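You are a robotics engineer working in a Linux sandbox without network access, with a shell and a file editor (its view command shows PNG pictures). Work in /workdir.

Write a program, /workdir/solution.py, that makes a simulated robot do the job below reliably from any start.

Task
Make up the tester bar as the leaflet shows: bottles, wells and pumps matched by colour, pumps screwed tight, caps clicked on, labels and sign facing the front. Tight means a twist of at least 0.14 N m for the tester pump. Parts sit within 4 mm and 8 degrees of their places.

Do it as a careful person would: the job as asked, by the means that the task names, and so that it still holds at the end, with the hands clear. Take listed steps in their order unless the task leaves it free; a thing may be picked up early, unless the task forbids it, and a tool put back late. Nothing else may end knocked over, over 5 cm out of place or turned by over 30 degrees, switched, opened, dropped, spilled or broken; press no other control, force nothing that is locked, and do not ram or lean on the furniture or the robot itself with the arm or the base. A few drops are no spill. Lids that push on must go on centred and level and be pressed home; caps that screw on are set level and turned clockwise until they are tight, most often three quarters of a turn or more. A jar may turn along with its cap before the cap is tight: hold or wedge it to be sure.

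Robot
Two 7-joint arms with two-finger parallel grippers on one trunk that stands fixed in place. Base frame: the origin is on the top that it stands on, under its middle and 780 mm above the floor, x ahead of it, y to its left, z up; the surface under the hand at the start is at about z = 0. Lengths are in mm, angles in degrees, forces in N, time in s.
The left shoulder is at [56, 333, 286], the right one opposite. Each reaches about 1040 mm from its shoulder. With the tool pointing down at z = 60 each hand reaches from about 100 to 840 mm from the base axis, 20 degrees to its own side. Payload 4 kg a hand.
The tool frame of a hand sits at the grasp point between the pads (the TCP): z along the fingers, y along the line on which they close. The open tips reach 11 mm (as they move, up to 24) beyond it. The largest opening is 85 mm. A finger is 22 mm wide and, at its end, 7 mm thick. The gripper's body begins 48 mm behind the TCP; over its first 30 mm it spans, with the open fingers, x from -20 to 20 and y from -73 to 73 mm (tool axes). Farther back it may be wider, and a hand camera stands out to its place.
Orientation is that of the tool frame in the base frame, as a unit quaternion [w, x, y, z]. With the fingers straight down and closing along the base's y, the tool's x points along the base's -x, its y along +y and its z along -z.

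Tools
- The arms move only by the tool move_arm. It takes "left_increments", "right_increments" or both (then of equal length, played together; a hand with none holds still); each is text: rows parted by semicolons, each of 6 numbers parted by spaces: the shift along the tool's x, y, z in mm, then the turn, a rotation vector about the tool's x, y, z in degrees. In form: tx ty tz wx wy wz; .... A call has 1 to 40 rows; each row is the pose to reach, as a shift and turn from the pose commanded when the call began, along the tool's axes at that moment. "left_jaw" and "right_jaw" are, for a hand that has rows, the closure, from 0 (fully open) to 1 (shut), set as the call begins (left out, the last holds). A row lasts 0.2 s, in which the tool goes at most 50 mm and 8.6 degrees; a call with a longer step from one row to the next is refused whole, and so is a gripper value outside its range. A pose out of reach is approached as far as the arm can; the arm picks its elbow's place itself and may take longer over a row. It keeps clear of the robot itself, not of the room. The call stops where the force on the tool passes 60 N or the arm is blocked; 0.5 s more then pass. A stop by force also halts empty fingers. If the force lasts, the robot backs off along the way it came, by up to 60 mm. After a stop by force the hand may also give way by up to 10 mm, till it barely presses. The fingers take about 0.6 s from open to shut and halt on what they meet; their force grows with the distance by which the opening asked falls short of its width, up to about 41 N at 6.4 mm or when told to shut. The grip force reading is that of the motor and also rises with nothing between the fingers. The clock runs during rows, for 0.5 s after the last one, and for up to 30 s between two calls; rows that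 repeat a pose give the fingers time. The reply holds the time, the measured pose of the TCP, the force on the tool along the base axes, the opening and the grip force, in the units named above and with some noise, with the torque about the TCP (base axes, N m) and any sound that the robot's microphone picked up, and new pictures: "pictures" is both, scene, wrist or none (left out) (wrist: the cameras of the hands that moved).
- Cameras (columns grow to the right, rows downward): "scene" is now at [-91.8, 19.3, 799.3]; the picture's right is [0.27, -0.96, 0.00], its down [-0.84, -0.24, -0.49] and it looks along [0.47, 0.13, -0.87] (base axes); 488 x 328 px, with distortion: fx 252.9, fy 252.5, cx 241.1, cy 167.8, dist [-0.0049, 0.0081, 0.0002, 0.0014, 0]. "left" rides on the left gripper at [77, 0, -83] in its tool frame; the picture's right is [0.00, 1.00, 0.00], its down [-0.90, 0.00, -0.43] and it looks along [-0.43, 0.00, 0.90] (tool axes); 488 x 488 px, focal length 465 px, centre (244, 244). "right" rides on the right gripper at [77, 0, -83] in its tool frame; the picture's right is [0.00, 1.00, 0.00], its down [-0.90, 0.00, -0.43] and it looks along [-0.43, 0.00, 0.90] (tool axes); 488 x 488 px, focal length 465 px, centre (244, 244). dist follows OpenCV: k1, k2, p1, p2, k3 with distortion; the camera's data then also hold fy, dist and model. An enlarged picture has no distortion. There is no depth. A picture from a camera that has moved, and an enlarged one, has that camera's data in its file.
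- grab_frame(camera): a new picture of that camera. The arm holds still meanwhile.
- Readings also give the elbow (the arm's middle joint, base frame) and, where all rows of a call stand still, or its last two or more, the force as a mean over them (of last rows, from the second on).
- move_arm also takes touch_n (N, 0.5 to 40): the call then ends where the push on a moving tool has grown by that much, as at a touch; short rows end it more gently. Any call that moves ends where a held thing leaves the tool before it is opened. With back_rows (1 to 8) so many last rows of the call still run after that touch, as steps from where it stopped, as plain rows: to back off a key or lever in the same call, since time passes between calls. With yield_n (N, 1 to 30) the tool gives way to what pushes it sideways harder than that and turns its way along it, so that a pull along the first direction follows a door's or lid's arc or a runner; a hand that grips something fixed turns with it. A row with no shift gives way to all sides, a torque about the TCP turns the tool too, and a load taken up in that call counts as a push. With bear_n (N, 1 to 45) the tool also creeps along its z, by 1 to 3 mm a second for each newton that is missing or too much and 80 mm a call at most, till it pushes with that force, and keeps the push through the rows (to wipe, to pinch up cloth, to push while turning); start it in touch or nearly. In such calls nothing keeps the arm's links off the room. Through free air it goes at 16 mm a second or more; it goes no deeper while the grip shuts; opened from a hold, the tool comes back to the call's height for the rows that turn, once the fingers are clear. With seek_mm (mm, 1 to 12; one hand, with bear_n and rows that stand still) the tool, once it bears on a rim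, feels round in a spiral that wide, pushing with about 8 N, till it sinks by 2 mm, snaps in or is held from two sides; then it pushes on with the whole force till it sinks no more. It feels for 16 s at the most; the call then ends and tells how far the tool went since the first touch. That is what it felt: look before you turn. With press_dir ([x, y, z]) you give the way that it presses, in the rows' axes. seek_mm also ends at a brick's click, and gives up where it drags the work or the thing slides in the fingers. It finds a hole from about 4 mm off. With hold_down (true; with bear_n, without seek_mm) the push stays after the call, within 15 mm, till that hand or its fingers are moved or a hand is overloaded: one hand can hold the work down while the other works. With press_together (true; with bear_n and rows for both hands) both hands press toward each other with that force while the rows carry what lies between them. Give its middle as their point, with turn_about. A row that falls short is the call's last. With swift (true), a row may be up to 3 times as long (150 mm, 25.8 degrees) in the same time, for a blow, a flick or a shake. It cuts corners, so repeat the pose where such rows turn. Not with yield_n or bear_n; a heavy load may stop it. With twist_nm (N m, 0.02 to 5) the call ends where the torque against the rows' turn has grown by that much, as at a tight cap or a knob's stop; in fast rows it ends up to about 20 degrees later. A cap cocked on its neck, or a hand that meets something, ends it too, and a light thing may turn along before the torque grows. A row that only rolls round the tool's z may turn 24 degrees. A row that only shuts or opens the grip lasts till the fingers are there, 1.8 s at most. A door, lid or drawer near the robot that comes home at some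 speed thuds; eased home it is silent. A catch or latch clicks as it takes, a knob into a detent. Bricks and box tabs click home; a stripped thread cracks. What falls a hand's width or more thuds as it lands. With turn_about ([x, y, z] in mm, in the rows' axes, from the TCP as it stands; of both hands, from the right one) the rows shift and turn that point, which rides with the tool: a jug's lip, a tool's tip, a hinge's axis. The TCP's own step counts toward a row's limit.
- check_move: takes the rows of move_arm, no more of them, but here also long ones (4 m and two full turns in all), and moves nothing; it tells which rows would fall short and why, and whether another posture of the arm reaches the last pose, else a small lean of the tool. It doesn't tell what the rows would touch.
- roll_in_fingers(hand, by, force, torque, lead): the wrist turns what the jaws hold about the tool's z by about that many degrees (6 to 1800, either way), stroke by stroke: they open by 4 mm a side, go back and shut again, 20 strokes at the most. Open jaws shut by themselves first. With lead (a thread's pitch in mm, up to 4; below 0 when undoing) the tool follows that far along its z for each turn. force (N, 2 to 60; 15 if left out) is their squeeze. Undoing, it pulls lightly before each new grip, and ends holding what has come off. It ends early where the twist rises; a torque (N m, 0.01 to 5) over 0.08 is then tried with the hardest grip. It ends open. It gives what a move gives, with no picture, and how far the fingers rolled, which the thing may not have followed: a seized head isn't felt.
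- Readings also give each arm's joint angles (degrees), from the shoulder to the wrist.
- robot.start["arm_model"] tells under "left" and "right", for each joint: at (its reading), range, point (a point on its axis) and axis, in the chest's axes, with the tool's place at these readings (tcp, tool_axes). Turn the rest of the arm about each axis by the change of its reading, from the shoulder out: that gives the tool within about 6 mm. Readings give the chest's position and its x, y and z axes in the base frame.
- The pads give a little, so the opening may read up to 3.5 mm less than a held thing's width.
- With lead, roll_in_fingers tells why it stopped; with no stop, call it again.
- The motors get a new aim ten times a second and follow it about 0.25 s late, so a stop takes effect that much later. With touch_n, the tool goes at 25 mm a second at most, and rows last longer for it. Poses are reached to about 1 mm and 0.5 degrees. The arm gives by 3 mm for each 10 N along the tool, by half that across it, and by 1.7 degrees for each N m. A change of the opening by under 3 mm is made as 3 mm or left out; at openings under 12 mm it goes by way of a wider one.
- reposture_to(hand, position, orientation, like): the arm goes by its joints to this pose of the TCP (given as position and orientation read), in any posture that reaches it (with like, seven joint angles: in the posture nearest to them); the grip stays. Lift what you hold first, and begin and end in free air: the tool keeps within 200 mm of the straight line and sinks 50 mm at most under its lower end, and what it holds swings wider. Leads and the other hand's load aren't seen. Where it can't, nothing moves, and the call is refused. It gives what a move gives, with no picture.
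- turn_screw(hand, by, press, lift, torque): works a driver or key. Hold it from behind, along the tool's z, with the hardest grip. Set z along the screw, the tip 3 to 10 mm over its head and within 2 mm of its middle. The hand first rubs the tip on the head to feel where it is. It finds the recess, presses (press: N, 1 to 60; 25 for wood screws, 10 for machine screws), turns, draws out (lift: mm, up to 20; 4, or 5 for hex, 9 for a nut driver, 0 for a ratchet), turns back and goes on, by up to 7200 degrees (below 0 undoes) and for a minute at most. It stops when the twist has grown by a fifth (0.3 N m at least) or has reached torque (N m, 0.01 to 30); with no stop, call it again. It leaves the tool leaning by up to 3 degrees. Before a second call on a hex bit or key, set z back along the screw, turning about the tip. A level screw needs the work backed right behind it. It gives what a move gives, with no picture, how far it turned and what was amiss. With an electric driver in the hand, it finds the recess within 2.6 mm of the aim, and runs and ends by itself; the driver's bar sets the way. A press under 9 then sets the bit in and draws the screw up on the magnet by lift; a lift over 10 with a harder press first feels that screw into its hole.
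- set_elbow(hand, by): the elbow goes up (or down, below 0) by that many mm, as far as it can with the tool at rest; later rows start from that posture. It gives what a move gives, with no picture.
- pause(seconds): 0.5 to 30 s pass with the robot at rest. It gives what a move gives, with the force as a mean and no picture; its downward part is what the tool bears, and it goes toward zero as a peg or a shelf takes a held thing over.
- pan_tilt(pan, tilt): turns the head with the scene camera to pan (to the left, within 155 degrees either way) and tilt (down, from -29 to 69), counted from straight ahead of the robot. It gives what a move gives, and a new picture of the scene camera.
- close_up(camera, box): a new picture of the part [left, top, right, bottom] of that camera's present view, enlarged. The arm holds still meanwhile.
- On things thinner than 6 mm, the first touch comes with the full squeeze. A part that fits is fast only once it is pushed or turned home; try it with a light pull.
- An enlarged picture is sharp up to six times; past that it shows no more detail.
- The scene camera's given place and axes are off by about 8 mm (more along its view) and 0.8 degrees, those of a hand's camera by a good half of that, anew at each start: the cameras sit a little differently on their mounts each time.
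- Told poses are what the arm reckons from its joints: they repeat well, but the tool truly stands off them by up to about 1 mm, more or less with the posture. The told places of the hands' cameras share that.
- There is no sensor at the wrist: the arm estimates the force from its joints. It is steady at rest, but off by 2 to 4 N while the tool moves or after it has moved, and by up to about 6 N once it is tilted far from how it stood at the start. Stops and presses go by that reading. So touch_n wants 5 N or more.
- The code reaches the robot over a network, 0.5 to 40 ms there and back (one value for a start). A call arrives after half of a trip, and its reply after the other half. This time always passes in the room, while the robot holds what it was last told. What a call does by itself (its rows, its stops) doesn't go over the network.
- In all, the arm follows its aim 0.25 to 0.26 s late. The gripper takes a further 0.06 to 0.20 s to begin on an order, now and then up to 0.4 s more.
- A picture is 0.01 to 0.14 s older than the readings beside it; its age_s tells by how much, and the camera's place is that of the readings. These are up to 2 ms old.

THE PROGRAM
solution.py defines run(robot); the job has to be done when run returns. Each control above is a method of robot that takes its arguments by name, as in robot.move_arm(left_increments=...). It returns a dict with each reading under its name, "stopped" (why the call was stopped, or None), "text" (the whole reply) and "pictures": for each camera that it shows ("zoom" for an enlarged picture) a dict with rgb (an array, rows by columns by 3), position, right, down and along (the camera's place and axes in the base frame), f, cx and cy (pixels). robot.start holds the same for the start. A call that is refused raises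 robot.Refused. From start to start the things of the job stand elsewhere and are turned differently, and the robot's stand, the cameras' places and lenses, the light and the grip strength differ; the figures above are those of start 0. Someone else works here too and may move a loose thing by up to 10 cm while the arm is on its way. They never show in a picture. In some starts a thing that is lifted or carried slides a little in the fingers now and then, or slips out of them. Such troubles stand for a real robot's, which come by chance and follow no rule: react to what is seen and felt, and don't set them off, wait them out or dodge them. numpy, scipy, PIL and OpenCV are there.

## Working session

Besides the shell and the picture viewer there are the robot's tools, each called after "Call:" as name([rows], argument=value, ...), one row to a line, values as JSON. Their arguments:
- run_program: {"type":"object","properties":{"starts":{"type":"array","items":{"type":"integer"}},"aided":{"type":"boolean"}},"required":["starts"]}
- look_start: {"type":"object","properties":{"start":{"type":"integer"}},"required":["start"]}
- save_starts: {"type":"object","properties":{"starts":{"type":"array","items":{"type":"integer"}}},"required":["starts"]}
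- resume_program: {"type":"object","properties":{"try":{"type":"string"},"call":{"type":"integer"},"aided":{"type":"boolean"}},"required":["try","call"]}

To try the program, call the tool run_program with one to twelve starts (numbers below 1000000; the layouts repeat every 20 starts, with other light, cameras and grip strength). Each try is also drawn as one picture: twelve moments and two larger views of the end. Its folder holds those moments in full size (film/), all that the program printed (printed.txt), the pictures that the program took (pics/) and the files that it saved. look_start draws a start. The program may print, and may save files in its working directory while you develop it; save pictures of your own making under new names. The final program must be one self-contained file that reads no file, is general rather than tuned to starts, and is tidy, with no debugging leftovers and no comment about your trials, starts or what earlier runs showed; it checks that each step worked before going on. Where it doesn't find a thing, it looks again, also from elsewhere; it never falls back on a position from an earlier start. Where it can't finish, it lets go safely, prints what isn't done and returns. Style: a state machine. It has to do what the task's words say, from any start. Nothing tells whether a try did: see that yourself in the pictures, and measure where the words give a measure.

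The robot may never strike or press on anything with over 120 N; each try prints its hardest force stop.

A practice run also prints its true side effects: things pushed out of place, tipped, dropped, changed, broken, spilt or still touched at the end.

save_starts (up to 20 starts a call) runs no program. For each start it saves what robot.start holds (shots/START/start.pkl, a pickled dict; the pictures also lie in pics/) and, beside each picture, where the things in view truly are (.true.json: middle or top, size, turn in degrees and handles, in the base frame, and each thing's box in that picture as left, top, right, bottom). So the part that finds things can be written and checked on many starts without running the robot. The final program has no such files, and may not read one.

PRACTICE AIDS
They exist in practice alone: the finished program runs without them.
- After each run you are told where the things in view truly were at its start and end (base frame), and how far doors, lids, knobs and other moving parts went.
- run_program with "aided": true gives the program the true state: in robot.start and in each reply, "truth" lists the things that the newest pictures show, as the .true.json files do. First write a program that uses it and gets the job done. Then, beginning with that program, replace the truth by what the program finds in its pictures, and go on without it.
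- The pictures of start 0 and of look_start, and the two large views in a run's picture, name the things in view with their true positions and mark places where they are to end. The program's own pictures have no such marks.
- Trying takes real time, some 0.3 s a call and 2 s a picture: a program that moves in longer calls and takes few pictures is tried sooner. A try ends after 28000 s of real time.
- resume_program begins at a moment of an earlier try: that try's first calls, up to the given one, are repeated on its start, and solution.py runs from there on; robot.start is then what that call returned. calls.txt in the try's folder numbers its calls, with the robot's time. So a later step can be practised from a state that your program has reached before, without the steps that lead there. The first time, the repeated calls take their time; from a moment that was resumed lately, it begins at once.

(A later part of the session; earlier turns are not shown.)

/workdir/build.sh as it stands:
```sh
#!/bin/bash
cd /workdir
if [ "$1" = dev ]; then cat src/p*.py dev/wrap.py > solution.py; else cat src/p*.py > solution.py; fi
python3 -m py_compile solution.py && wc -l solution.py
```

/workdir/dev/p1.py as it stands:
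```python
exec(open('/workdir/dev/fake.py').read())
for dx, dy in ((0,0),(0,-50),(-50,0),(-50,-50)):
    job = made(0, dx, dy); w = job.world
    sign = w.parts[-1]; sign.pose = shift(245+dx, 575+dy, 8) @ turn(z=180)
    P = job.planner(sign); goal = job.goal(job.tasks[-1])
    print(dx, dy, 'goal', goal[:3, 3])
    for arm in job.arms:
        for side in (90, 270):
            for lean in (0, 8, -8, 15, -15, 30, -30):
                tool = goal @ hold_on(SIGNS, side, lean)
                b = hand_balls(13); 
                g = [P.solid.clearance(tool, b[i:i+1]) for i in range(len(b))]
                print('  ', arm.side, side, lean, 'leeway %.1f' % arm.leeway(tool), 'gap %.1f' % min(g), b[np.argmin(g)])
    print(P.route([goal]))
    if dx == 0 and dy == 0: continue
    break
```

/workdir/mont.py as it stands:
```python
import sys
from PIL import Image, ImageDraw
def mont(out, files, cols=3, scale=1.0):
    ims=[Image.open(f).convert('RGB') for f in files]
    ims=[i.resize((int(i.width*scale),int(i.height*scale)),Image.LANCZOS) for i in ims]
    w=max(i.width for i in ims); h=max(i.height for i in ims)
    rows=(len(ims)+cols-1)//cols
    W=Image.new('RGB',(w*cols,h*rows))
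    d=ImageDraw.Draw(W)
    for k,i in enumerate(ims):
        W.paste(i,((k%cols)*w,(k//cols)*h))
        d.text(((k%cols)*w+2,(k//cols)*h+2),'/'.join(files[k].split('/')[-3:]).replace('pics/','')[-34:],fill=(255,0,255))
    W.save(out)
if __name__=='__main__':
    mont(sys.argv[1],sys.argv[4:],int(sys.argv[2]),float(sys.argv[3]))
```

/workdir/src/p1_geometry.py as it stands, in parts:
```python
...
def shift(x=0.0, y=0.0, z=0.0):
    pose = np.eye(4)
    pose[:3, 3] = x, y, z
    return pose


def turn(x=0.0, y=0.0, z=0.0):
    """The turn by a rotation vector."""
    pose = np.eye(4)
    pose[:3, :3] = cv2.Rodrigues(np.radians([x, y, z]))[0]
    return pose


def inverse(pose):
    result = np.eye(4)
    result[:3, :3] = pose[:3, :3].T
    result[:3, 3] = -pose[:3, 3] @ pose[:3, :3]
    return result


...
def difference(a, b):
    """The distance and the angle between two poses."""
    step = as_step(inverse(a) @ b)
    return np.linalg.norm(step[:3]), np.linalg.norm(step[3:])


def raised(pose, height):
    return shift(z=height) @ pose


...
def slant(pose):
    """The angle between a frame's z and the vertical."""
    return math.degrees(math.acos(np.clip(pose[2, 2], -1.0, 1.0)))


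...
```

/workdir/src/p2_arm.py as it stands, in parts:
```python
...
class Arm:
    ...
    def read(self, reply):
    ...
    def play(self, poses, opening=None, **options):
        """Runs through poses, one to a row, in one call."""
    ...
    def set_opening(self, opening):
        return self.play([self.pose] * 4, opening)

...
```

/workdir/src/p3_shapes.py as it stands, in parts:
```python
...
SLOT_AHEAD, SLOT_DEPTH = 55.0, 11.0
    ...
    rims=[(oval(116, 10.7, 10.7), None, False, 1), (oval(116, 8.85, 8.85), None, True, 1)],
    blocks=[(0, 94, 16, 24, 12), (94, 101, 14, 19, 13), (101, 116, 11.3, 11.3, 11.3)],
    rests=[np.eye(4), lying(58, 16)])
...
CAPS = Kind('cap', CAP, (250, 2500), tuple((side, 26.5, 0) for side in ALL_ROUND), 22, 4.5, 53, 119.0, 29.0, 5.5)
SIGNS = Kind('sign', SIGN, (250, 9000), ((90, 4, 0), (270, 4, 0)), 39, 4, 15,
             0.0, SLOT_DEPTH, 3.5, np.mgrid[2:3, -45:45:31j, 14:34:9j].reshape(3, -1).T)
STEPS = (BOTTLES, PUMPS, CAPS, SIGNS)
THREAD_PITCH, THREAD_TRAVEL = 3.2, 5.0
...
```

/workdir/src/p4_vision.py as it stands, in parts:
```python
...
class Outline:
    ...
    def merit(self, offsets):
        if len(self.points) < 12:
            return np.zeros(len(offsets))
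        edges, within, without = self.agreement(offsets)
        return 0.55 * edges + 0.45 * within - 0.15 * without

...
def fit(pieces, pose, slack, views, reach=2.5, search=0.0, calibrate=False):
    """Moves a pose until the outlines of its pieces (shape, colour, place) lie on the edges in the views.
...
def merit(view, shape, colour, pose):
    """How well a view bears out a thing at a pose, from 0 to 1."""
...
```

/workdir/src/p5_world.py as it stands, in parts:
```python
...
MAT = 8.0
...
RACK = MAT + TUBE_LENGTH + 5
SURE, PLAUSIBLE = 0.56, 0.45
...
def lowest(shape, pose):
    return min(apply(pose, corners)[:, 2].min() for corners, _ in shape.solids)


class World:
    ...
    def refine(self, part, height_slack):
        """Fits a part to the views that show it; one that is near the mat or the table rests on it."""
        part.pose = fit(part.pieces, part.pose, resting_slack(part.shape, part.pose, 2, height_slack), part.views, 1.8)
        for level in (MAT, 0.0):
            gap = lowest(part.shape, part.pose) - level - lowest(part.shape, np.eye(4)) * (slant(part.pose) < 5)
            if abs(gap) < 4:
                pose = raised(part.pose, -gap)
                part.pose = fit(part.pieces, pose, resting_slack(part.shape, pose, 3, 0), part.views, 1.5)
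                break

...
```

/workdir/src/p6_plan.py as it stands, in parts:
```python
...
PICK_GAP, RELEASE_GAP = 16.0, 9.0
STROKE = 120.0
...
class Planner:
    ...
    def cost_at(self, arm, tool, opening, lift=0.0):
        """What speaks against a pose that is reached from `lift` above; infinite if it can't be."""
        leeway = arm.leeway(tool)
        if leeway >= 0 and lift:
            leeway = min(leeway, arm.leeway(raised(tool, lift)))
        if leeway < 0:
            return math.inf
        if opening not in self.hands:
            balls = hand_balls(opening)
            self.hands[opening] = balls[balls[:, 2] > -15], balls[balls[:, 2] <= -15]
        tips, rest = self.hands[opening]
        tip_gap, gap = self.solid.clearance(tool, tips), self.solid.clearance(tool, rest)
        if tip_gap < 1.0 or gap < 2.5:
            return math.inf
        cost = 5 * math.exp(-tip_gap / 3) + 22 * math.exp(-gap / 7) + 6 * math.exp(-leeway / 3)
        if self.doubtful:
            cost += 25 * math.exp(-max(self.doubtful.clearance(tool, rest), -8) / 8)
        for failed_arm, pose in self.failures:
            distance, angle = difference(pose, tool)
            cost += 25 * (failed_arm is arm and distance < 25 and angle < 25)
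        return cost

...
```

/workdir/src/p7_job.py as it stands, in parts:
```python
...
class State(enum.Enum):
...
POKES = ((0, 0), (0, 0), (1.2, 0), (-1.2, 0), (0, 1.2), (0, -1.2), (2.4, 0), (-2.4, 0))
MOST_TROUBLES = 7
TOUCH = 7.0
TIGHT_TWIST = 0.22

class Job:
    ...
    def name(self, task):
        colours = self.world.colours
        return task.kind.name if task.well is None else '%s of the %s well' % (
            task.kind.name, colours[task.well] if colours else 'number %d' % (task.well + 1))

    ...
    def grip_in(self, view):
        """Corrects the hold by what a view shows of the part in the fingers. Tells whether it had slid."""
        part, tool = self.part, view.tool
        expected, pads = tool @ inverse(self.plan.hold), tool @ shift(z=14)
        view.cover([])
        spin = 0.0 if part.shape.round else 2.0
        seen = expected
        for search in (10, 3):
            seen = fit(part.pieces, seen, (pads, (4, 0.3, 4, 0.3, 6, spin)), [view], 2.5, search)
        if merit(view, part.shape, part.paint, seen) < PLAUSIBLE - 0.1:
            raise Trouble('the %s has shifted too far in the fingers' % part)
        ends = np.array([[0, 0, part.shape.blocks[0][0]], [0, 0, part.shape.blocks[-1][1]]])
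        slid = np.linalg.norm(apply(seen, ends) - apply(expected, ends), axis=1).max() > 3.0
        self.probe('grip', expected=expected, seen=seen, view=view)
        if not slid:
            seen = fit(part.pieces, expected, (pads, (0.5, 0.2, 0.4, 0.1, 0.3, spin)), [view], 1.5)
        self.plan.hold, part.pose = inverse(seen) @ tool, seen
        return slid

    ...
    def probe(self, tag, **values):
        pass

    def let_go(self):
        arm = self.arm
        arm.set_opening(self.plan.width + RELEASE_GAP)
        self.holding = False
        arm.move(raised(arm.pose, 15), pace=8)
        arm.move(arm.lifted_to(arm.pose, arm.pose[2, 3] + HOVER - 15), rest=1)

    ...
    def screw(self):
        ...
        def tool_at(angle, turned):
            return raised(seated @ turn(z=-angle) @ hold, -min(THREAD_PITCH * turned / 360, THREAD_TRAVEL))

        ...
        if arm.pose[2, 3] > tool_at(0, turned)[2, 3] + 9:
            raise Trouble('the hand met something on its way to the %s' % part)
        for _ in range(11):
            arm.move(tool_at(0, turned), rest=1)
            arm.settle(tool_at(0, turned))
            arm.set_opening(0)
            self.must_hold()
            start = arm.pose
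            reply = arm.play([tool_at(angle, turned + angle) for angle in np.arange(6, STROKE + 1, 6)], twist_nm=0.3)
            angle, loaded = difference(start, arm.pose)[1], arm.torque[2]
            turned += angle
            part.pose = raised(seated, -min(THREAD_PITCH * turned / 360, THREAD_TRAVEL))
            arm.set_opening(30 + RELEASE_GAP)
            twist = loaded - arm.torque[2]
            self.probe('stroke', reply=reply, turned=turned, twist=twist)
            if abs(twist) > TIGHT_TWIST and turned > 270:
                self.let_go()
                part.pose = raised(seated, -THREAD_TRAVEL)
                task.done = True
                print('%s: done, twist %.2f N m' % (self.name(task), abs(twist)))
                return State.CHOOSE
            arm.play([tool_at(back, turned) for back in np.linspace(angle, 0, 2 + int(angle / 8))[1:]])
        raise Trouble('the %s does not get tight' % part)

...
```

```bash
cd /workdir && python3 - <<'EOF'
import re
def sub(path, old, new):
    s = open(path).read(); assert s.count(old) == 1, (path, old, s.count(old)); open(path, 'w').write(s.replace(old, new))
sub('src/p3_shapes.py', "blocks=[(0, 94, 16, 24, 12), (94, 101, 14, 19, 13), (101, 116, 11.3, 11.3, 11.3)],",
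    "blocks=[(0, 91, 16, 24, 13), (91, 96, 15, 22, 13), (96, 101, 13, 17, 13), (101, 116, 11.3, 11.3, 11.3)],")
sub('src/p3_shapes.py', "((90, 4, 0), (270, 4, 0)), 39, 4, 15,\n             0.0, SLOT_DEPTH, 3.5,", "((90, 4, 0), (270, 4, 0)), 41, 4, 8,\n             0.0, SLOT_DEPTH, 7.0,")
sub('src/p6_plan.py', "if tip_gap < 1.0 or gap < 2.5:", "if tip_gap < 1.0 or gap < 2.0:")
sub('src/p5_world.py', '''        for level in (MAT, 0.0):
            gap = lowest(part.shape, part.pose) - level - lowest(part.shape, np.eye(4)) * (slant(part.pose) < 5)
            if abs(gap) < 4:''', '''        for level in (MAT, 0.0, RACK):
            gap = lowest(part.shape, part.pose) - level - lowest(part.shape, np.eye(4)) * (slant(part.pose) < 5)
            if abs(gap) < (7 if level == RACK else 4):''')
sub('src/p5_world.py', "one that is near the mat or the table rests on it.", "one that is near the mat, the table or the rack rests on it.")
sub('src/p7_job.py', '''        seen = expected
        for search in (10, 3):
            seen = fit(part.pieces, seen, (pads, (4, 0.3, 4, 0.3, 6, spin)), [view], 2.5, search)
        if merit(view, part.shape, part.paint, seen) < PLAUSIBLE - 0.1:
''', '''        slack = pads, (4, 0.3, 4, 0.3, 6, spin)
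        guesses = [fit(part.pieces, expected, slack, [view], 2.5)]
        if merit(view, part.shape, part.paint, guesses[0]) < 0.7:
            for tip in (0, -6, 6):
                guess = fit(part.pieces, pads @ turn(y=tip) @ inverse(pads) @ expected, slack, [view], 2.5, 10)
                guesses.append(fit(part.pieces, guess, slack, [view], 2.5, 3))
        merits = [merit(view, part.shape, part.paint, guess) - 0.04 * (index > 0) for index, guess in enumerate(guesses)]
        seen = guesses[int(np.argmax(merits))]
        if max(merits) < PLAUSIBLE - 0.1:
''')
sub('src/p7_job.py', '''            reply = arm.play([tool_at(angle, turned + angle) for angle in np.arange(6, STROKE + 1, 6)], twist_nm=0.3)
            angle, loaded = difference(start, arm.pose)[1], arm.torque[2]
            turned += angle
            part.pose = raised(seated, -min(THREAD_PITCH * turned / 360, THREAD_TRAVEL))
            arm.set_opening(30 + RELEASE_GAP)
            twist = loaded - arm.torque[2]
            self.probe('stroke', reply=reply, turned=turned, twist=twist)
            if abs(twist) > TIGHT_TWIST and turned > 270:
                self.let_go()
                part.pose = raised(seated, -THREAD_TRAVEL)
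                task.done = True
                print('%s: done, twist %.2f N m' % (self.name(task), abs(twist)))
                return State.CHOOSE
''', '''            reply = arm.play([tool_at(angle, turned + angle) for angle in np.arange(6, STROKE + 1, 6)], twist_nm=TIGHT_TWIST)
            tight = False
            if reply['stopped']:
                self.probe('stroke', reply=reply, turned=turned + difference(start, arm.pose)[1], twist=arm.torque[2])
                axis = shift(*seated[:3, 3])
                reply = arm.play([axis @ turn(z=-angle) @ inverse(axis) @ arm.pose for angle in np.arange(1, 11)], twist_nm=TIGHT_TWIST)
                tight = bool(reply['stopped'])
                self.probe('text', text=reply['stopped'])
            angle = difference(start, arm.pose)[1]
            turned += angle
            part.pose = raised(seated, -min(THREAD_PITCH * turned / 360, THREAD_TRAVEL))
            arm.set_opening(30 + RELEASE_GAP)
            self.probe('stroke', reply=reply, turned=turned, twist=arm.torque[2])
            if tight and turned > 270:
                self.let_go()
                part.pose = raised(seated, -THREAD_TRAVEL)
                task.done = True
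                print('%s: done' % self.name(task))
                return State.CHOOSE
''')
sub('src/p7_job.py', "TIGHT_TWIST = 0.22", "TIGHT_TWIST = 0.28")
sub('src/p7_job.py', "MOST_TROUBLES = 7", "MOST_TROUBLES = 4")
EOF
python3 dev/p1.py | grep -E "270 0|Plan"; ./build.sh dev
```

```text
   right 270 0 leeway 48.0 gap 4.5 [  6.   35.7 -37.9  10. ]
   left 270 0 leeway -12.5 gap 4.5 [  6.   35.7 -37.9  10. ]
Plan(cost=29.811622222798196, arm=<__main__.Arm object at 0x7f72b5f33610>, hold=array([[ 0.,  1.,  0., -0.],
   right 270 0 leeway 43.0 gap 4.5 [  6.   35.7 -37.9  10. ]
   left 270 0 leeway -8.4 gap 4.5 [  6.   35.7 -37.9  10. ]
Plan(cost=30.757979103215042, arm=<__main__.Arm object at 0x7f72a4b0e9e0>, hold=array([[ 0.,  1.,  0., -0.],
1749 solution.py
```

Call:
run_program(starts=[0])

```text
start 0: the program ran to its end; ended at 1611 s after 1138 calls; force stops 0; side effects: none; picture: runs/013_start0/film.png
truly, at the start (base frame, mm): tester bottle middle [335.0, 615.0, 66.0], turned -82.0 degrees; tester bottle middle [413.0, 610.0, 66.0], turned -104.0 degrees; tester bottle middle [340.0, 525.0, 66.0], turned -70.0 degrees; tester bottle middle [415.0, 522.0, 66.0], turned -96.0 degrees; tester sign middle [245.0, 575.0, 29.0], turned -90.0 degrees; tester pump middle [440.0, -171.0, 79.0], turned -90.0 degrees; dust cap middle [217.0, -168.0, 25.0], turned 180.0 degrees; tester pump middle [370.0, -171.0, 79.0], turned -90.0 degrees; dust cap middle [217.0, -240.0, 25.0], turned 180.0 degrees; tester pump middle [440.0, -241.0, 79.0], turned -90.0 degrees; dust cap middle [281.0, -168.0, 25.0], turned 180.0 degrees; tester pump middle [370.0, -241.0, 79.0], turned -90.0 degrees; dust cap middle [281.0, -240.0, 25.0], turned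 180.0 degrees; flip lid middle [655.0, 65.0, 265.0], turned to -0.0 degrees (shut 0.0, open 165.0); flip lid middle [655.0, -107.0, 270.0], turned to -0.0 degrees (shut 0.0, open 165.0); conditioner bottle middle [581.0, 158.0, 161.0], turned -89.0 degrees
truly, at the end (base frame, mm): tester bottle middle [261.0, 386.0, 82.0], turned -92.0 degrees; tester bottle middle [260.0, 310.0, 82.0], turned -93.0 degrees; tester bottle middle [260.0, 230.0, 82.0], turned -93.0 degrees; tester bottle middle [260.0, 153.0, 82.0], turned -93.0 degrees; tester sign middle [205.0, 271.0, 45.0], turned -90.0 degrees; tester pump middle [261.0, 386.0, 107.0], turned -132.0 degrees; dust cap middle [260.0, 386.0, 162.0], turned 41.0 degrees; tester pump middle [260.0, 310.0, 107.0], turned -173.0 degrees; dust cap middle [260.0, 310.0, 160.0], turned -140.0 degrees; tester pump middle [260.0, 230.0, 107.0], turned 87.0 degrees; dust cap middle [260.0, 230.0, 160.0], turned -164.0 degrees; tester pump middle [260.0, 153.0, 107.0], turned 104.0 degrees; dust cap middle [260.0, 153.0, 160.0], turned 120.0 degrees; hair towel middle [72.0, 878.0, 29.0], its own corners [[171.0, 935.0, 3.0], [51.0, 852.0, 5.0], [-33.0, 941.0, 3.0], [194.0, 868.0, 9.0]], 19% lying open; lab beaker middle [395.0, 725.0, 48.0], turned 180.0 degrees
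truly, parts that move: flip lid turns from 0 (shut) to 165 (open) degrees: -0 at the start, -0 to -0 on the way, -0 at the end; flip lid turns from 0 (shut) to 165 (open) degrees: -0 at the start, -0 to -0 on the way, -0 at the end; flip lid turns from 0 (shut) to 165 (open) degrees: -0 at the start, -0 to -0 on the way, -0 at the end; price checker switch slides from 0 (shut) to 14 (open) mm: 0 at the start, 0 to 0 on the way, 0 at the end; flip lid turns from 0 (shut) to 165 (open) degrees: -0 at the start, -0 to -0 on the way, -0 at the end; ticket printer switch slides from 0 (shut) to 14 (open) mm: 0 at the start, 0 to 0 on the way, 0 at the end; print key slides from 0 (shut) to 4 (open) mm: -0 at the start, -0 to -0 on the way, -0 at the end; kitchen scale tare button slides from 0 (shut) to 2 (open) mm: -0 at the start, -0 to -0 on the way, -0 at the end
bottle of the green well: done
bottle of the yellow well: done
bottle of the brown well: done
seat: the orange bottle does not go into its place
bottle of the orange well: done
pump of the yellow well: done
pump of the green well: done
pump of the orange well: done
pump of the brown well: done
[ WARN:0@1770.382] global loadsave.cpp:1063 imwrite_ Unsupported depth image for selected encoder is fallbacked to CV_8U.
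cap of the brown well: done
cap of the orange well: done
pick: the blue cap is no longer where it was
cap of the yellow well: done
cap of the green well: done
sign: done
The tester bar is made up.
```

```bash
cd /workdir && cut -c1-170 runs/013_start0/log.txt | sed -n '5,400p'
```

```text
  brown bottle [335.5 614.5  66. ] | orange bottle [413.5 609.2  66. ] | yellow bottle [340.1 524.5  66. ] | green bottle [415.2 521.2  66. ] | brown pump [ 439.5 -171.7 
   print_evidence -1.00
   print_evidence 1.00
   print_evidence 1.00
   print_evidence 1.00
#97 t=165 cpu=12 PICK left green bottle at [415.  521.1  66. ] slant 0 w32 cost 6 lean 0/0 side 84/90 final well 3
  #109 closed open 30.8 F [ 2.7 -2.1  2. ]
  #116 grip [-1.3 -0.3  1.9 -0.5  0.7 -0.2] m 0.71 open 30.8
  #116 target [-0.2  0.5] m 0.94
  #124 poke (0, 0) gap -0.7 lat [ 0.1 -0.3] F [ 1.1 -2.1  1.6] touch
  #129 check m 0.80 d 0.5 a 2.2
#136 t=218 cpu=13 PICK left yellow bottle at [339.7 524.1  66. ] slant 0 w32 cost 3 lean 0/0 side 110/90 final well 2
  #146 closed open 30.8 F [ 1.4 -2.   3.1]
  #153 grip [-1.3  0.1  1.4  0.   0.7 -1.7] m 0.76 open 30.8
  #153 target [-0.2 -0. ] m 0.95
  #161 poke (0, 0) gap -0.6 lat [-0.4 -0.3] F [-0.8 -1.8  1.3] touch
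  #166 check m 0.78 d 0.6 a 1.6
#172 t=263 cpu=14 PICK left brown bottle at [334.8 614.7  66. ] slant 0 w32 cost 8 lean 8/8 side 98/90 final well 0
  #184 closed open 30.8 F [0.5 0.  0.5]
  #190 grip [-0.7 -0.2  1.9 -0.1  0.9 -0. ] m 0.68 open 30.8
  #190 target [-1.1  0.3] m 0.87
  #198 poke (0, 0) gap -0.5 lat [ 0.2 -0.1] F [ 0.4 -2.6  3.7] touch
  #203 check m 0.73 d 1.1 a 0.8
#209 t=307 cpu=15 PICK left orange bottle at [412.8 609.5  66. ] slant 0 w32 cost 9 lean 8/8 side 74/90 final well 1
  #220 closed open 30.8 F [ 1.  -4.   1.3]
  #227 grip [-3.5  0.1  1.8 -0.1 -2.5 -0.1] m 0.77 open 30.8
  #227 target [-0.5  0.1] m 0.87
  #230 grip [ 0.1 -0.1 -0.3  0.1  0.3 -0.2] m 0.77 open 30.8
  #230 target [-0.7  0.1] m 0.95
  #238 poke (0, 0) gap 22.8 lat [-0.1 -0.2] F [ 1.7 -2.1  3. ] touch
  #243 poke (0, 0) gap 22.8 lat [-0.5  0.6] F [ 0.  -3.9  3.7] touch
  #248 poke (1.2, 0) gap 22.7 lat [-0.4  0.1] F [ 0.4 -2.9  2.5] touch
  #250 poke (-1.2, 0) gap 22.3 lat [0.1 0. ] F [ 3.1 -1.   2.1] touch
  #255 poke (0, 1.2) gap 22.4 lat [-0.6 -0.6] F [ 1.6 -2.5  2.7] touch
  #260 poke (0, -1.2) gap 22.2 lat [-0.4 -0.2] F [ 1.9 -2.8  1.4] touch
  #265 poke (2.4, 0) gap 22.6 lat [-1.5 -0.1] F [ 1.5 -3.3  2.6] touch
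  #269 poke (-2.4, 0) gap 22.1 lat [-0.9  0.6] F [ 0.9 -2.   2.9] touch
  #273 grip [-0.3  0.  -0.3  0.4  2.3 -0.2] m 0.72 open 30.8
  #273 target [-0.7  0.2] m 0.98
  #276 grip [-0.1  0.1 -0.2  0.2  0.4 -0.5] m 0.73 open 30.8
  #276 target [-0.5  0. ] m 0.73
  #284 poke (0, 0) gap 22.6 lat [ 0.3 -0. ] F [ 1.5 -1.5  2.2] touch
  #289 poke (0, 0) gap 22.4 lat [-0.2 -0. ] F [ 2.3 -3.3  0.1] touch
  #294 poke (1.2, 0) gap 22.5 lat [-0.1 -0.3] F [ 1.  -3.3  2.2] touch
  #299 poke (-1.2, 0) gap 22.2 lat [-0.2 -0.2] F [ 2.6 -4.8  2.3] touch
  #304 poke (0, 1.2) gap 22.6 lat [-1. -0.] F [ 0.  -1.8  2.3] touch
  #309 poke (0, -1.2) gap 22.2 lat [-0.2 -0. ] F [-1.  -3.   2.1] touch
  #314 poke (2.4, 0) gap 22.3 lat [ 0.3 -0.4] F [ 1.4 -3.2  2.2] touch
  #319 poke (-2.4, 0) gap 21.6 lat [-0.2 -1.3] F [ 0.8 -2.8  3. ] touch
  #323 grip [-1.4 -0.1  0.1  0.   1.9  0.2] m 0.75 open 30.8
  #323 target [-0.8 -0.1] m 0.64
  #331 poke (0, 0) gap 22.3 lat [-0.  -0.2] F [ 0.4 -4.   3.6] touch
  #335 poke (0, 0) gap 22.2 lat [ 0.1 -0.4] F [ 2.  -1.7  2.9] touch
  #340 poke (1.2, 0) gap 22.3 lat [-0.2 -0.5] F [ 1.4 -3.2  3. ] touch
  #345 poke (-1.2, 0) gap 22.0 lat [ 0.8 -0.7] F [ 1.5 -2.   3.1] touch
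  #350 poke (0, 1.2) gap 22.6 lat [-0.1  0.3] F [ 1.5 -2.6  1.8] touch
  #355 poke (0, -1.2) gap 22.1 lat [-0.7  0. ] F [ 0.  -2.7  2.5] touch
  #360 poke (2.4, 0) gap 22.2 lat [ 0.1 -0.1] F [ 1.6 -3.   2.7] touch
  #365 poke (-2.4, 0) gap 21.3 lat [ 0.7 -0.3] F [ 2.7 -2.1  1.7] touch
TROUBLE #366 seat the orange bottle does not go into its place
#366 t=469 cpu=16 RECOVER 
   print_evidence -1.00
#389 t=503 cpu=17 PICK right orange bottle at [244.2   2.3  66. ] slant 0 w32 cost 8 lean 0/0 side 91/90 final well 1
  #408 closed open 30.8 F [ 1.1 -1.3 -0.1]
  #415 grip [-3.  -0.   4.   0.1  1.2 -0.3] m 0.73 open 30.8
  #415 target [ 0.6 -0.1] m 0.93
  #418 grip [-0.2 -0.1  0.1 -0.1 -0.  -0.2] m 0.71 open 30.8
  #418 target [ 0.6 -0.4] m 0.90
  #426 poke (0, 0) gap -2.2 lat [ 0.1 -0.6] F [ 0.5 -0.7  1. ] touch
  #431 check m 0.79 d 1.1 a 0.7
#438 t=571 cpu=18 PICK right yellow pump at [ 439.7 -241.4  121. ] slant 0 w30 cost 3 lean 0/0 side 140/140 final well 2
  #450 closed open 29.6 F [ 1.2 -1.7  0.4]
  #457 grip [-1.5  0.1  3.1 -0.3  0.9 -0. ] m 0.68 open 29.6
  #457 target [-0.1  1.1] m 0.72
  #460 grip [ 0.1 -0.   0.4 -0.1 -0.  -0. ] m 0.73 open 29.6
  #460 target [-0.1  1.2] m 0.72
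  #466 grip [-0.6  0.   0.6 -0.1  1.  -0. ] m 0.69 open 29.6
  #466 target [-0.5  1.4] m 0.66
  #471 poke (0, 0) gap 6.7 lat [0.  0.2] F [ 0.9 -1.5  0.4] touch
  #476 poke (0, 0) gap 6.6 lat [0.3 0.9] F [-0.4 -1.   1.5] touch
  #481 poke (1.2, 0) gap 6.9 lat [0.1 0.6] F [ 0.6 -1.2  2.2] touch
  #486 poke (-1.2, 0) gap -2.0 lat [0.1 0.1] F [ 0.  -0.6  1.1] touch
  #491 check m 0.82 d 0.7 a 0.0
#491 t=638 cpu=19 SCREW 
  #503 stroke 120 tw -0.02 F [ 3.2 -0.6  2.6] 
  #511 stroke 241 tw 0.18 F [ 1.4 -1.9  0.6] 
  #519 stroke 361 tw 0.08 F [ 2.5 -0.4 -0.7] 
  #527 stroke 480 tw 0.09 F [ 1.1 -1.1  1.5] 
  #534 stroke 538 tw 0.16 F [-0.6 -1.2  0.2] STOP
  #535 text {'text': 'stopped in row 8 (right hand): the torque grew by the amount asked; the commanded pose is now the measured one'}
  #536 stroke 544 tw -0.03 F [ 0.7 -1.2 -0.4] STOP
#546 t=733 cpu=20 PICK right green pump at [ 370.  -241.6  121. ] slant 0 w30 cost 2 lean 0/0 side 80/100 final well 3
  #558 closed open 30.0 F [ 1.8 -2.3  0.4]
  #565 grip [-0.5 -0.   1.5 -0.1 -0.6  0. ] m 0.74 open 30.0
  #565 target [0.2 1.2] m 0.65
  #571 grip [-0.1 -0.   0.7 -0.1  0.1  0. ] m 0.73 open 30.0
  #571 target [-0.   1.3] m 0.68
  #578 poke (0, 0) gap 0.7 lat [-0.4  0.6] F [-0.3 -1.5  0.8] touch
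  #583 check m 0.83 d 1.6 a 20.0
#583 t=780 cpu=20 SCREW 
  #596 stroke 120 tw 0.04 F [ 1.3 -2.6  0.5] 
  #603 stroke 194 tw 0.18 F [ 0.5 -0.4  0.5] STOP
  #604 text {'text': None}
  #605 stroke 205 tw 0.13 F [ 1.2 -2.1 -0.5] 
  #613 stroke 325 tw 0.08 F [ 3.8 -1.9 -0.1] 
  #621 stroke 445 tw -0.07 F [ 0.8 -1.7 -0.7] 
  #628 stroke 544 tw 0.19 F [ 1.2 -1.6  1. ] STOP
  #629 text {'text': 'stopped in row 5 (right hand): the torque grew by the amount asked; the commanded pose is now the measured one'}
  #630 stroke 547 tw 0.05 F [ 0.8 -1.1 -0.4] STOP
#640 t=879 cpu=21 PICK right orange pump at [ 370.6 -171.2  121. ] slant 0 w30 cost 5 lean 8/8 side -20/80 final well 1
  #652 closed open 29.6 F [ 2.1 -1.  -0.6]
  #659 grip [ 0.1 -0.1  0.9  0.  -0.3  0. ] m 0.64 open 29.6
  #659 target [0.1 0.4] m 0.74
  #665 grip [-0.2 -0.   0.3  0.   0.2  0. ] m 0.72 open 29.6
  #665 target [-0.   0.1] m 0.77
  #673 poke (0, 0) gap 0.5 lat [0.4 0.8] F [ 0.9 -1.7 -0.6] touch
  #678 check m 0.79 d 0.6 a 100.0
#678 t=926 cpu=22 SCREW 
  #692 stroke 120 tw 0.04 F [ 3.8 -1.3 -0.5] 
  #699 stroke 179 tw 0.12 F [ 1.5 -0.2  1.8] STOP
  #700 text {'text': None}
  #701 stroke 189 tw 0.04 F [ 0.1 -1.8 -0.5] 
  #709 stroke 308 tw 0.12 F [ 3.  -1.2 -1. ] 
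  #717 stroke 429 tw -0.02 F [ 2.7 -0.1 -0.6] 
  #723 stroke 545 tw 0.15 F [ 2.3 -0.6 -0.5] STOP
  #724 text {'text': 'stopped in row 4 (right hand): the torque grew by the amount asked; the commanded pose is now the measured one'}
  #725 stroke 546 tw 0.06 F [ 0.5 -1.  -1.1] STOP
#735 t=1024 cpu=22 PICK right brown pump at [ 440.3 -171.3  121. ] slant 0 w30 cost 10 lean 15/15 side -60/80 final well 0
  #747 closed open 29.6 F [ 0.9 -1.6  0.4]
  #754 grip [ 0.1 -0.2  0.4 -0.3 -0.5  0. ] m 0.67 open 29.6
  #754 target [-0.1  1. ] m 0.64
  #759 grip [-0.1 -0.   0.5 -0.   0.2  0. ] m 0.73 open 29.6
  #759 target [-0.3  1.1] m 0.63
  #761 poke (0, 0) gap 0.6 lat [0.5 0.8] F [-0.1 -1.7  2.2] touch
  #766 check m 0.78 d 1.4 a 140.0
#766 t=1067 cpu=23 SCREW 
  #785 stroke 120 tw 0.07 F [ 0.1 -2.4  2. ] 
  #793 stroke 239 tw 0.09 F [ 2.  -2.3  0.4] 
  #801 stroke 359 tw 0.00 F [ 1.5 -2.6  1.5] 
  #809 stroke 479 tw -0.02 F [ 2.2 -0.3  1.7] 
  #816 stroke 546 tw 0.06 F [ 1.8 -1.9  0.8] STOP
  #817 text {'text': 'stopped in row 6 (left hand): the torque grew by the amount asked; the commanded pose is now the measured one'}
  #818 stroke 549 tw 0.02 F [ 2.6 -0.7  1.5] STOP
   hollow_evidence -0.90
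   hollow_evidence -0.90
   hollow_evidence -0.92
   hollow_evidence -0.89
#848 t=1188 cpu=24 PICK left blue cap at [ 216.8 -168.4   25. ] slant 0 w26 cost 2 lean 0/0 side 140/-0 final well 0
  #860 closed open 26.5 F [ 0.8 -0.9  2. ]
  #867 grip [ 0.6  0.1 -1.2 -0.  -0.2 -0. ] m 0.70 open 26.5
  #867 target [ 0.1 -0.7] m 0.63
  #873 poke (0, 0) gap 1.6 lat [0.1 0.2] F [ 0.9 -4.   1.7] touch
  #874 push z 144.5 F [ 0.9 -1.4  2.6] False
  #875 push z 144.5 F [ 0.4 -3.   1.4] False
  #881 check m 0.69 d 1.2 a 140.0
#881 t=1233 cpu=25 PRESS 
  #886 push z 166.4 F [ 1.6 -2.7  4.1] False
  #887 push z 166.4 F [ 1.9 -2.6  5.1] False
#896 t=1264 cpu=25 PICK left blue cap at [ 216.6 -240.1   25. ] slant 0 w26 cost 3 lean 0/0 side -40/-0 final well 1
  #908 closed open 26.5 F [ 2.6 -0.1  2.7]
  #915 grip [ 1.3  0.2 -0.3 -0.  -1.3  0. ] m 0.79 open 26.5
  #915 target [ 0.9 -0.8] m 0.74
  #923 poke (0, 0) gap 2.3 lat [0.3 0.1] F [ 0.9 -1.6  2.6] touch
  #924 push z 145.2 F [ 1.3 -0.5  5.8] False
   #925 move_arm STOP stopped in row 4 (left hand): the force on the tool changed by as much as was asked; the commanded pose now lies on the  heard: snap
  #925 push z 143.9 F [ 1.5 -1.2  0.3] True
  #931 check m 0.75 d 0.9 a 40.0
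#938 t=1316 cpu=26 PICK left blue cap at [ 280.8 -168.3   25. ] slant 0 w26 cost 4 lean 0/0 side -20/0 final well 2
TROUBLE #943 pick the blue cap is no longer where it was
#943 t=1323 cpu=26 RECOVER 
   hollow_evidence -0.90
#966 t=1352 cpu=27 PICK left blue cap at [ 279.5 -107.3   25. ] slant 0 w26 cost 2 lean 0/0 side 160/180 final well 2
  #978 closed open 26.5 F [ 0.8 -2.1  1.7]
  #984 grip [ 1.3 -0.6 -1.8 -0.  -2.3  0. ] m 0.77 open 26.5
  #984 target [-0.1 -1.4] m 0.84
  #992 poke (0, 0) gap 1.3 lat [ 0.5 -0.1] F [ 0.5 -1.3  3.3] touch
   #993 move_arm STOP stopped in row 4 (left hand): the force on the tool changed by as much as was asked; the commanded pose now lies on the  heard: snap
  #993 push z 143.3 F [ 2.5 -1.9  0.9] True
  #999 check m 0.83 d 1.6 a 20.0
#1005 t=1414 cpu=27 PICK left blue cap at [ 280.8 -240.1   25. ] slant 0 w26 cost 19 lean 8/8 side 20/-40 final well 3
  #1017 closed open 26.1 F [ 1.8 -1.4  1. ]
  #1024 grip [ 1.1  0.2 -1.1 -0.  -0.8 -0. ] m 0.74 open 26.1
  #1024 target [ 0.8 -1.4] m 0.70
   #1031 move_arm STOP stopped in row 14 (left hand): the force on the tool changed by as much as was asked; the commanded pose now lies on the heard: snap
  #1031 poke (0, 0) gap 0.6 lat [-0.2  0.4] F [ 1.1 -0.7  0.3] touch
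  #1037 check m 0.66 d 1.2 a 60.0
   print_evidence 0.72
   print_evidence -0.72
#1053 t=1488 cpu=28 PICK left red sign at [243.4 574.8  21. ] slant 0 w4 cost 31 lean 0/0 side -90/-90 STAGE well None
  #1065 closed open 3.9 F [ 0.7 -0.3 -0.1]
  #1073 grip [ 0.9  0.  -4.5 -0.1 -0.7  0.1] m 0.85 open 3.9
  #1076 grip [ 0.1  0.1 -2.5 -0.   0.2 -0. ] m 0.84 open 3.9
  #1084 poke (0, 0) gap -3.4 lat [ 0.7 -0.7] F [ 0.4 -1.8  2.7] touch
#1093 t=1543 cpu=29 PICK right red sign at [245.2 -11.7  29. ] slant 0 w4 cost 21 lean 0/0 side 90/90 final well None
  #1112 closed open 3.9 F [ 0.4 -1.4  1.4]
  #1119 grip [-0.3 -0.1  1.2  0.  -0.5 -0.2] m 0.82 open 3.9
  #1119 target [0.3 0.1] m 0.82
  #1127 poke (0, 0) gap 1.1 lat [-0.4 -0.8] F [ 1.6 -2.3  1.2] touch
  #1132 check m 0.60 d 1.4 a 0.5
#1132 t=1598 cpu=29 REVIEW 
#1132 t=1598 cpu=29 FINISH 
END calls 1138 pics 109 t=1611 []
```

```bash
cd /workdir && python3 mont.py /tmp/m.png 3 1 runs/013_start0/d0227_target.jpg runs/013_start0/d0273_target.jpg runs/013_start0/d0323_target.jpg runs/013_start0/d0153_target.jpg runs/013_start0/d0415_target.jpg runs/013_start0/d1119_target.jpg; sed -n '232,240p' runs/013_start0/calls.txt | cut -c1-400
```

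```text
232 336.5 s move_arm
233 337.4 s move_arm
234 338.6 s move_arm
235 339.5 s move_arm
236 340.4 s move_arm
237 341.4 s move_arm
238 342.9 s move_arm
239 343.8 s move_arm
240 344.8 s move_arm
```

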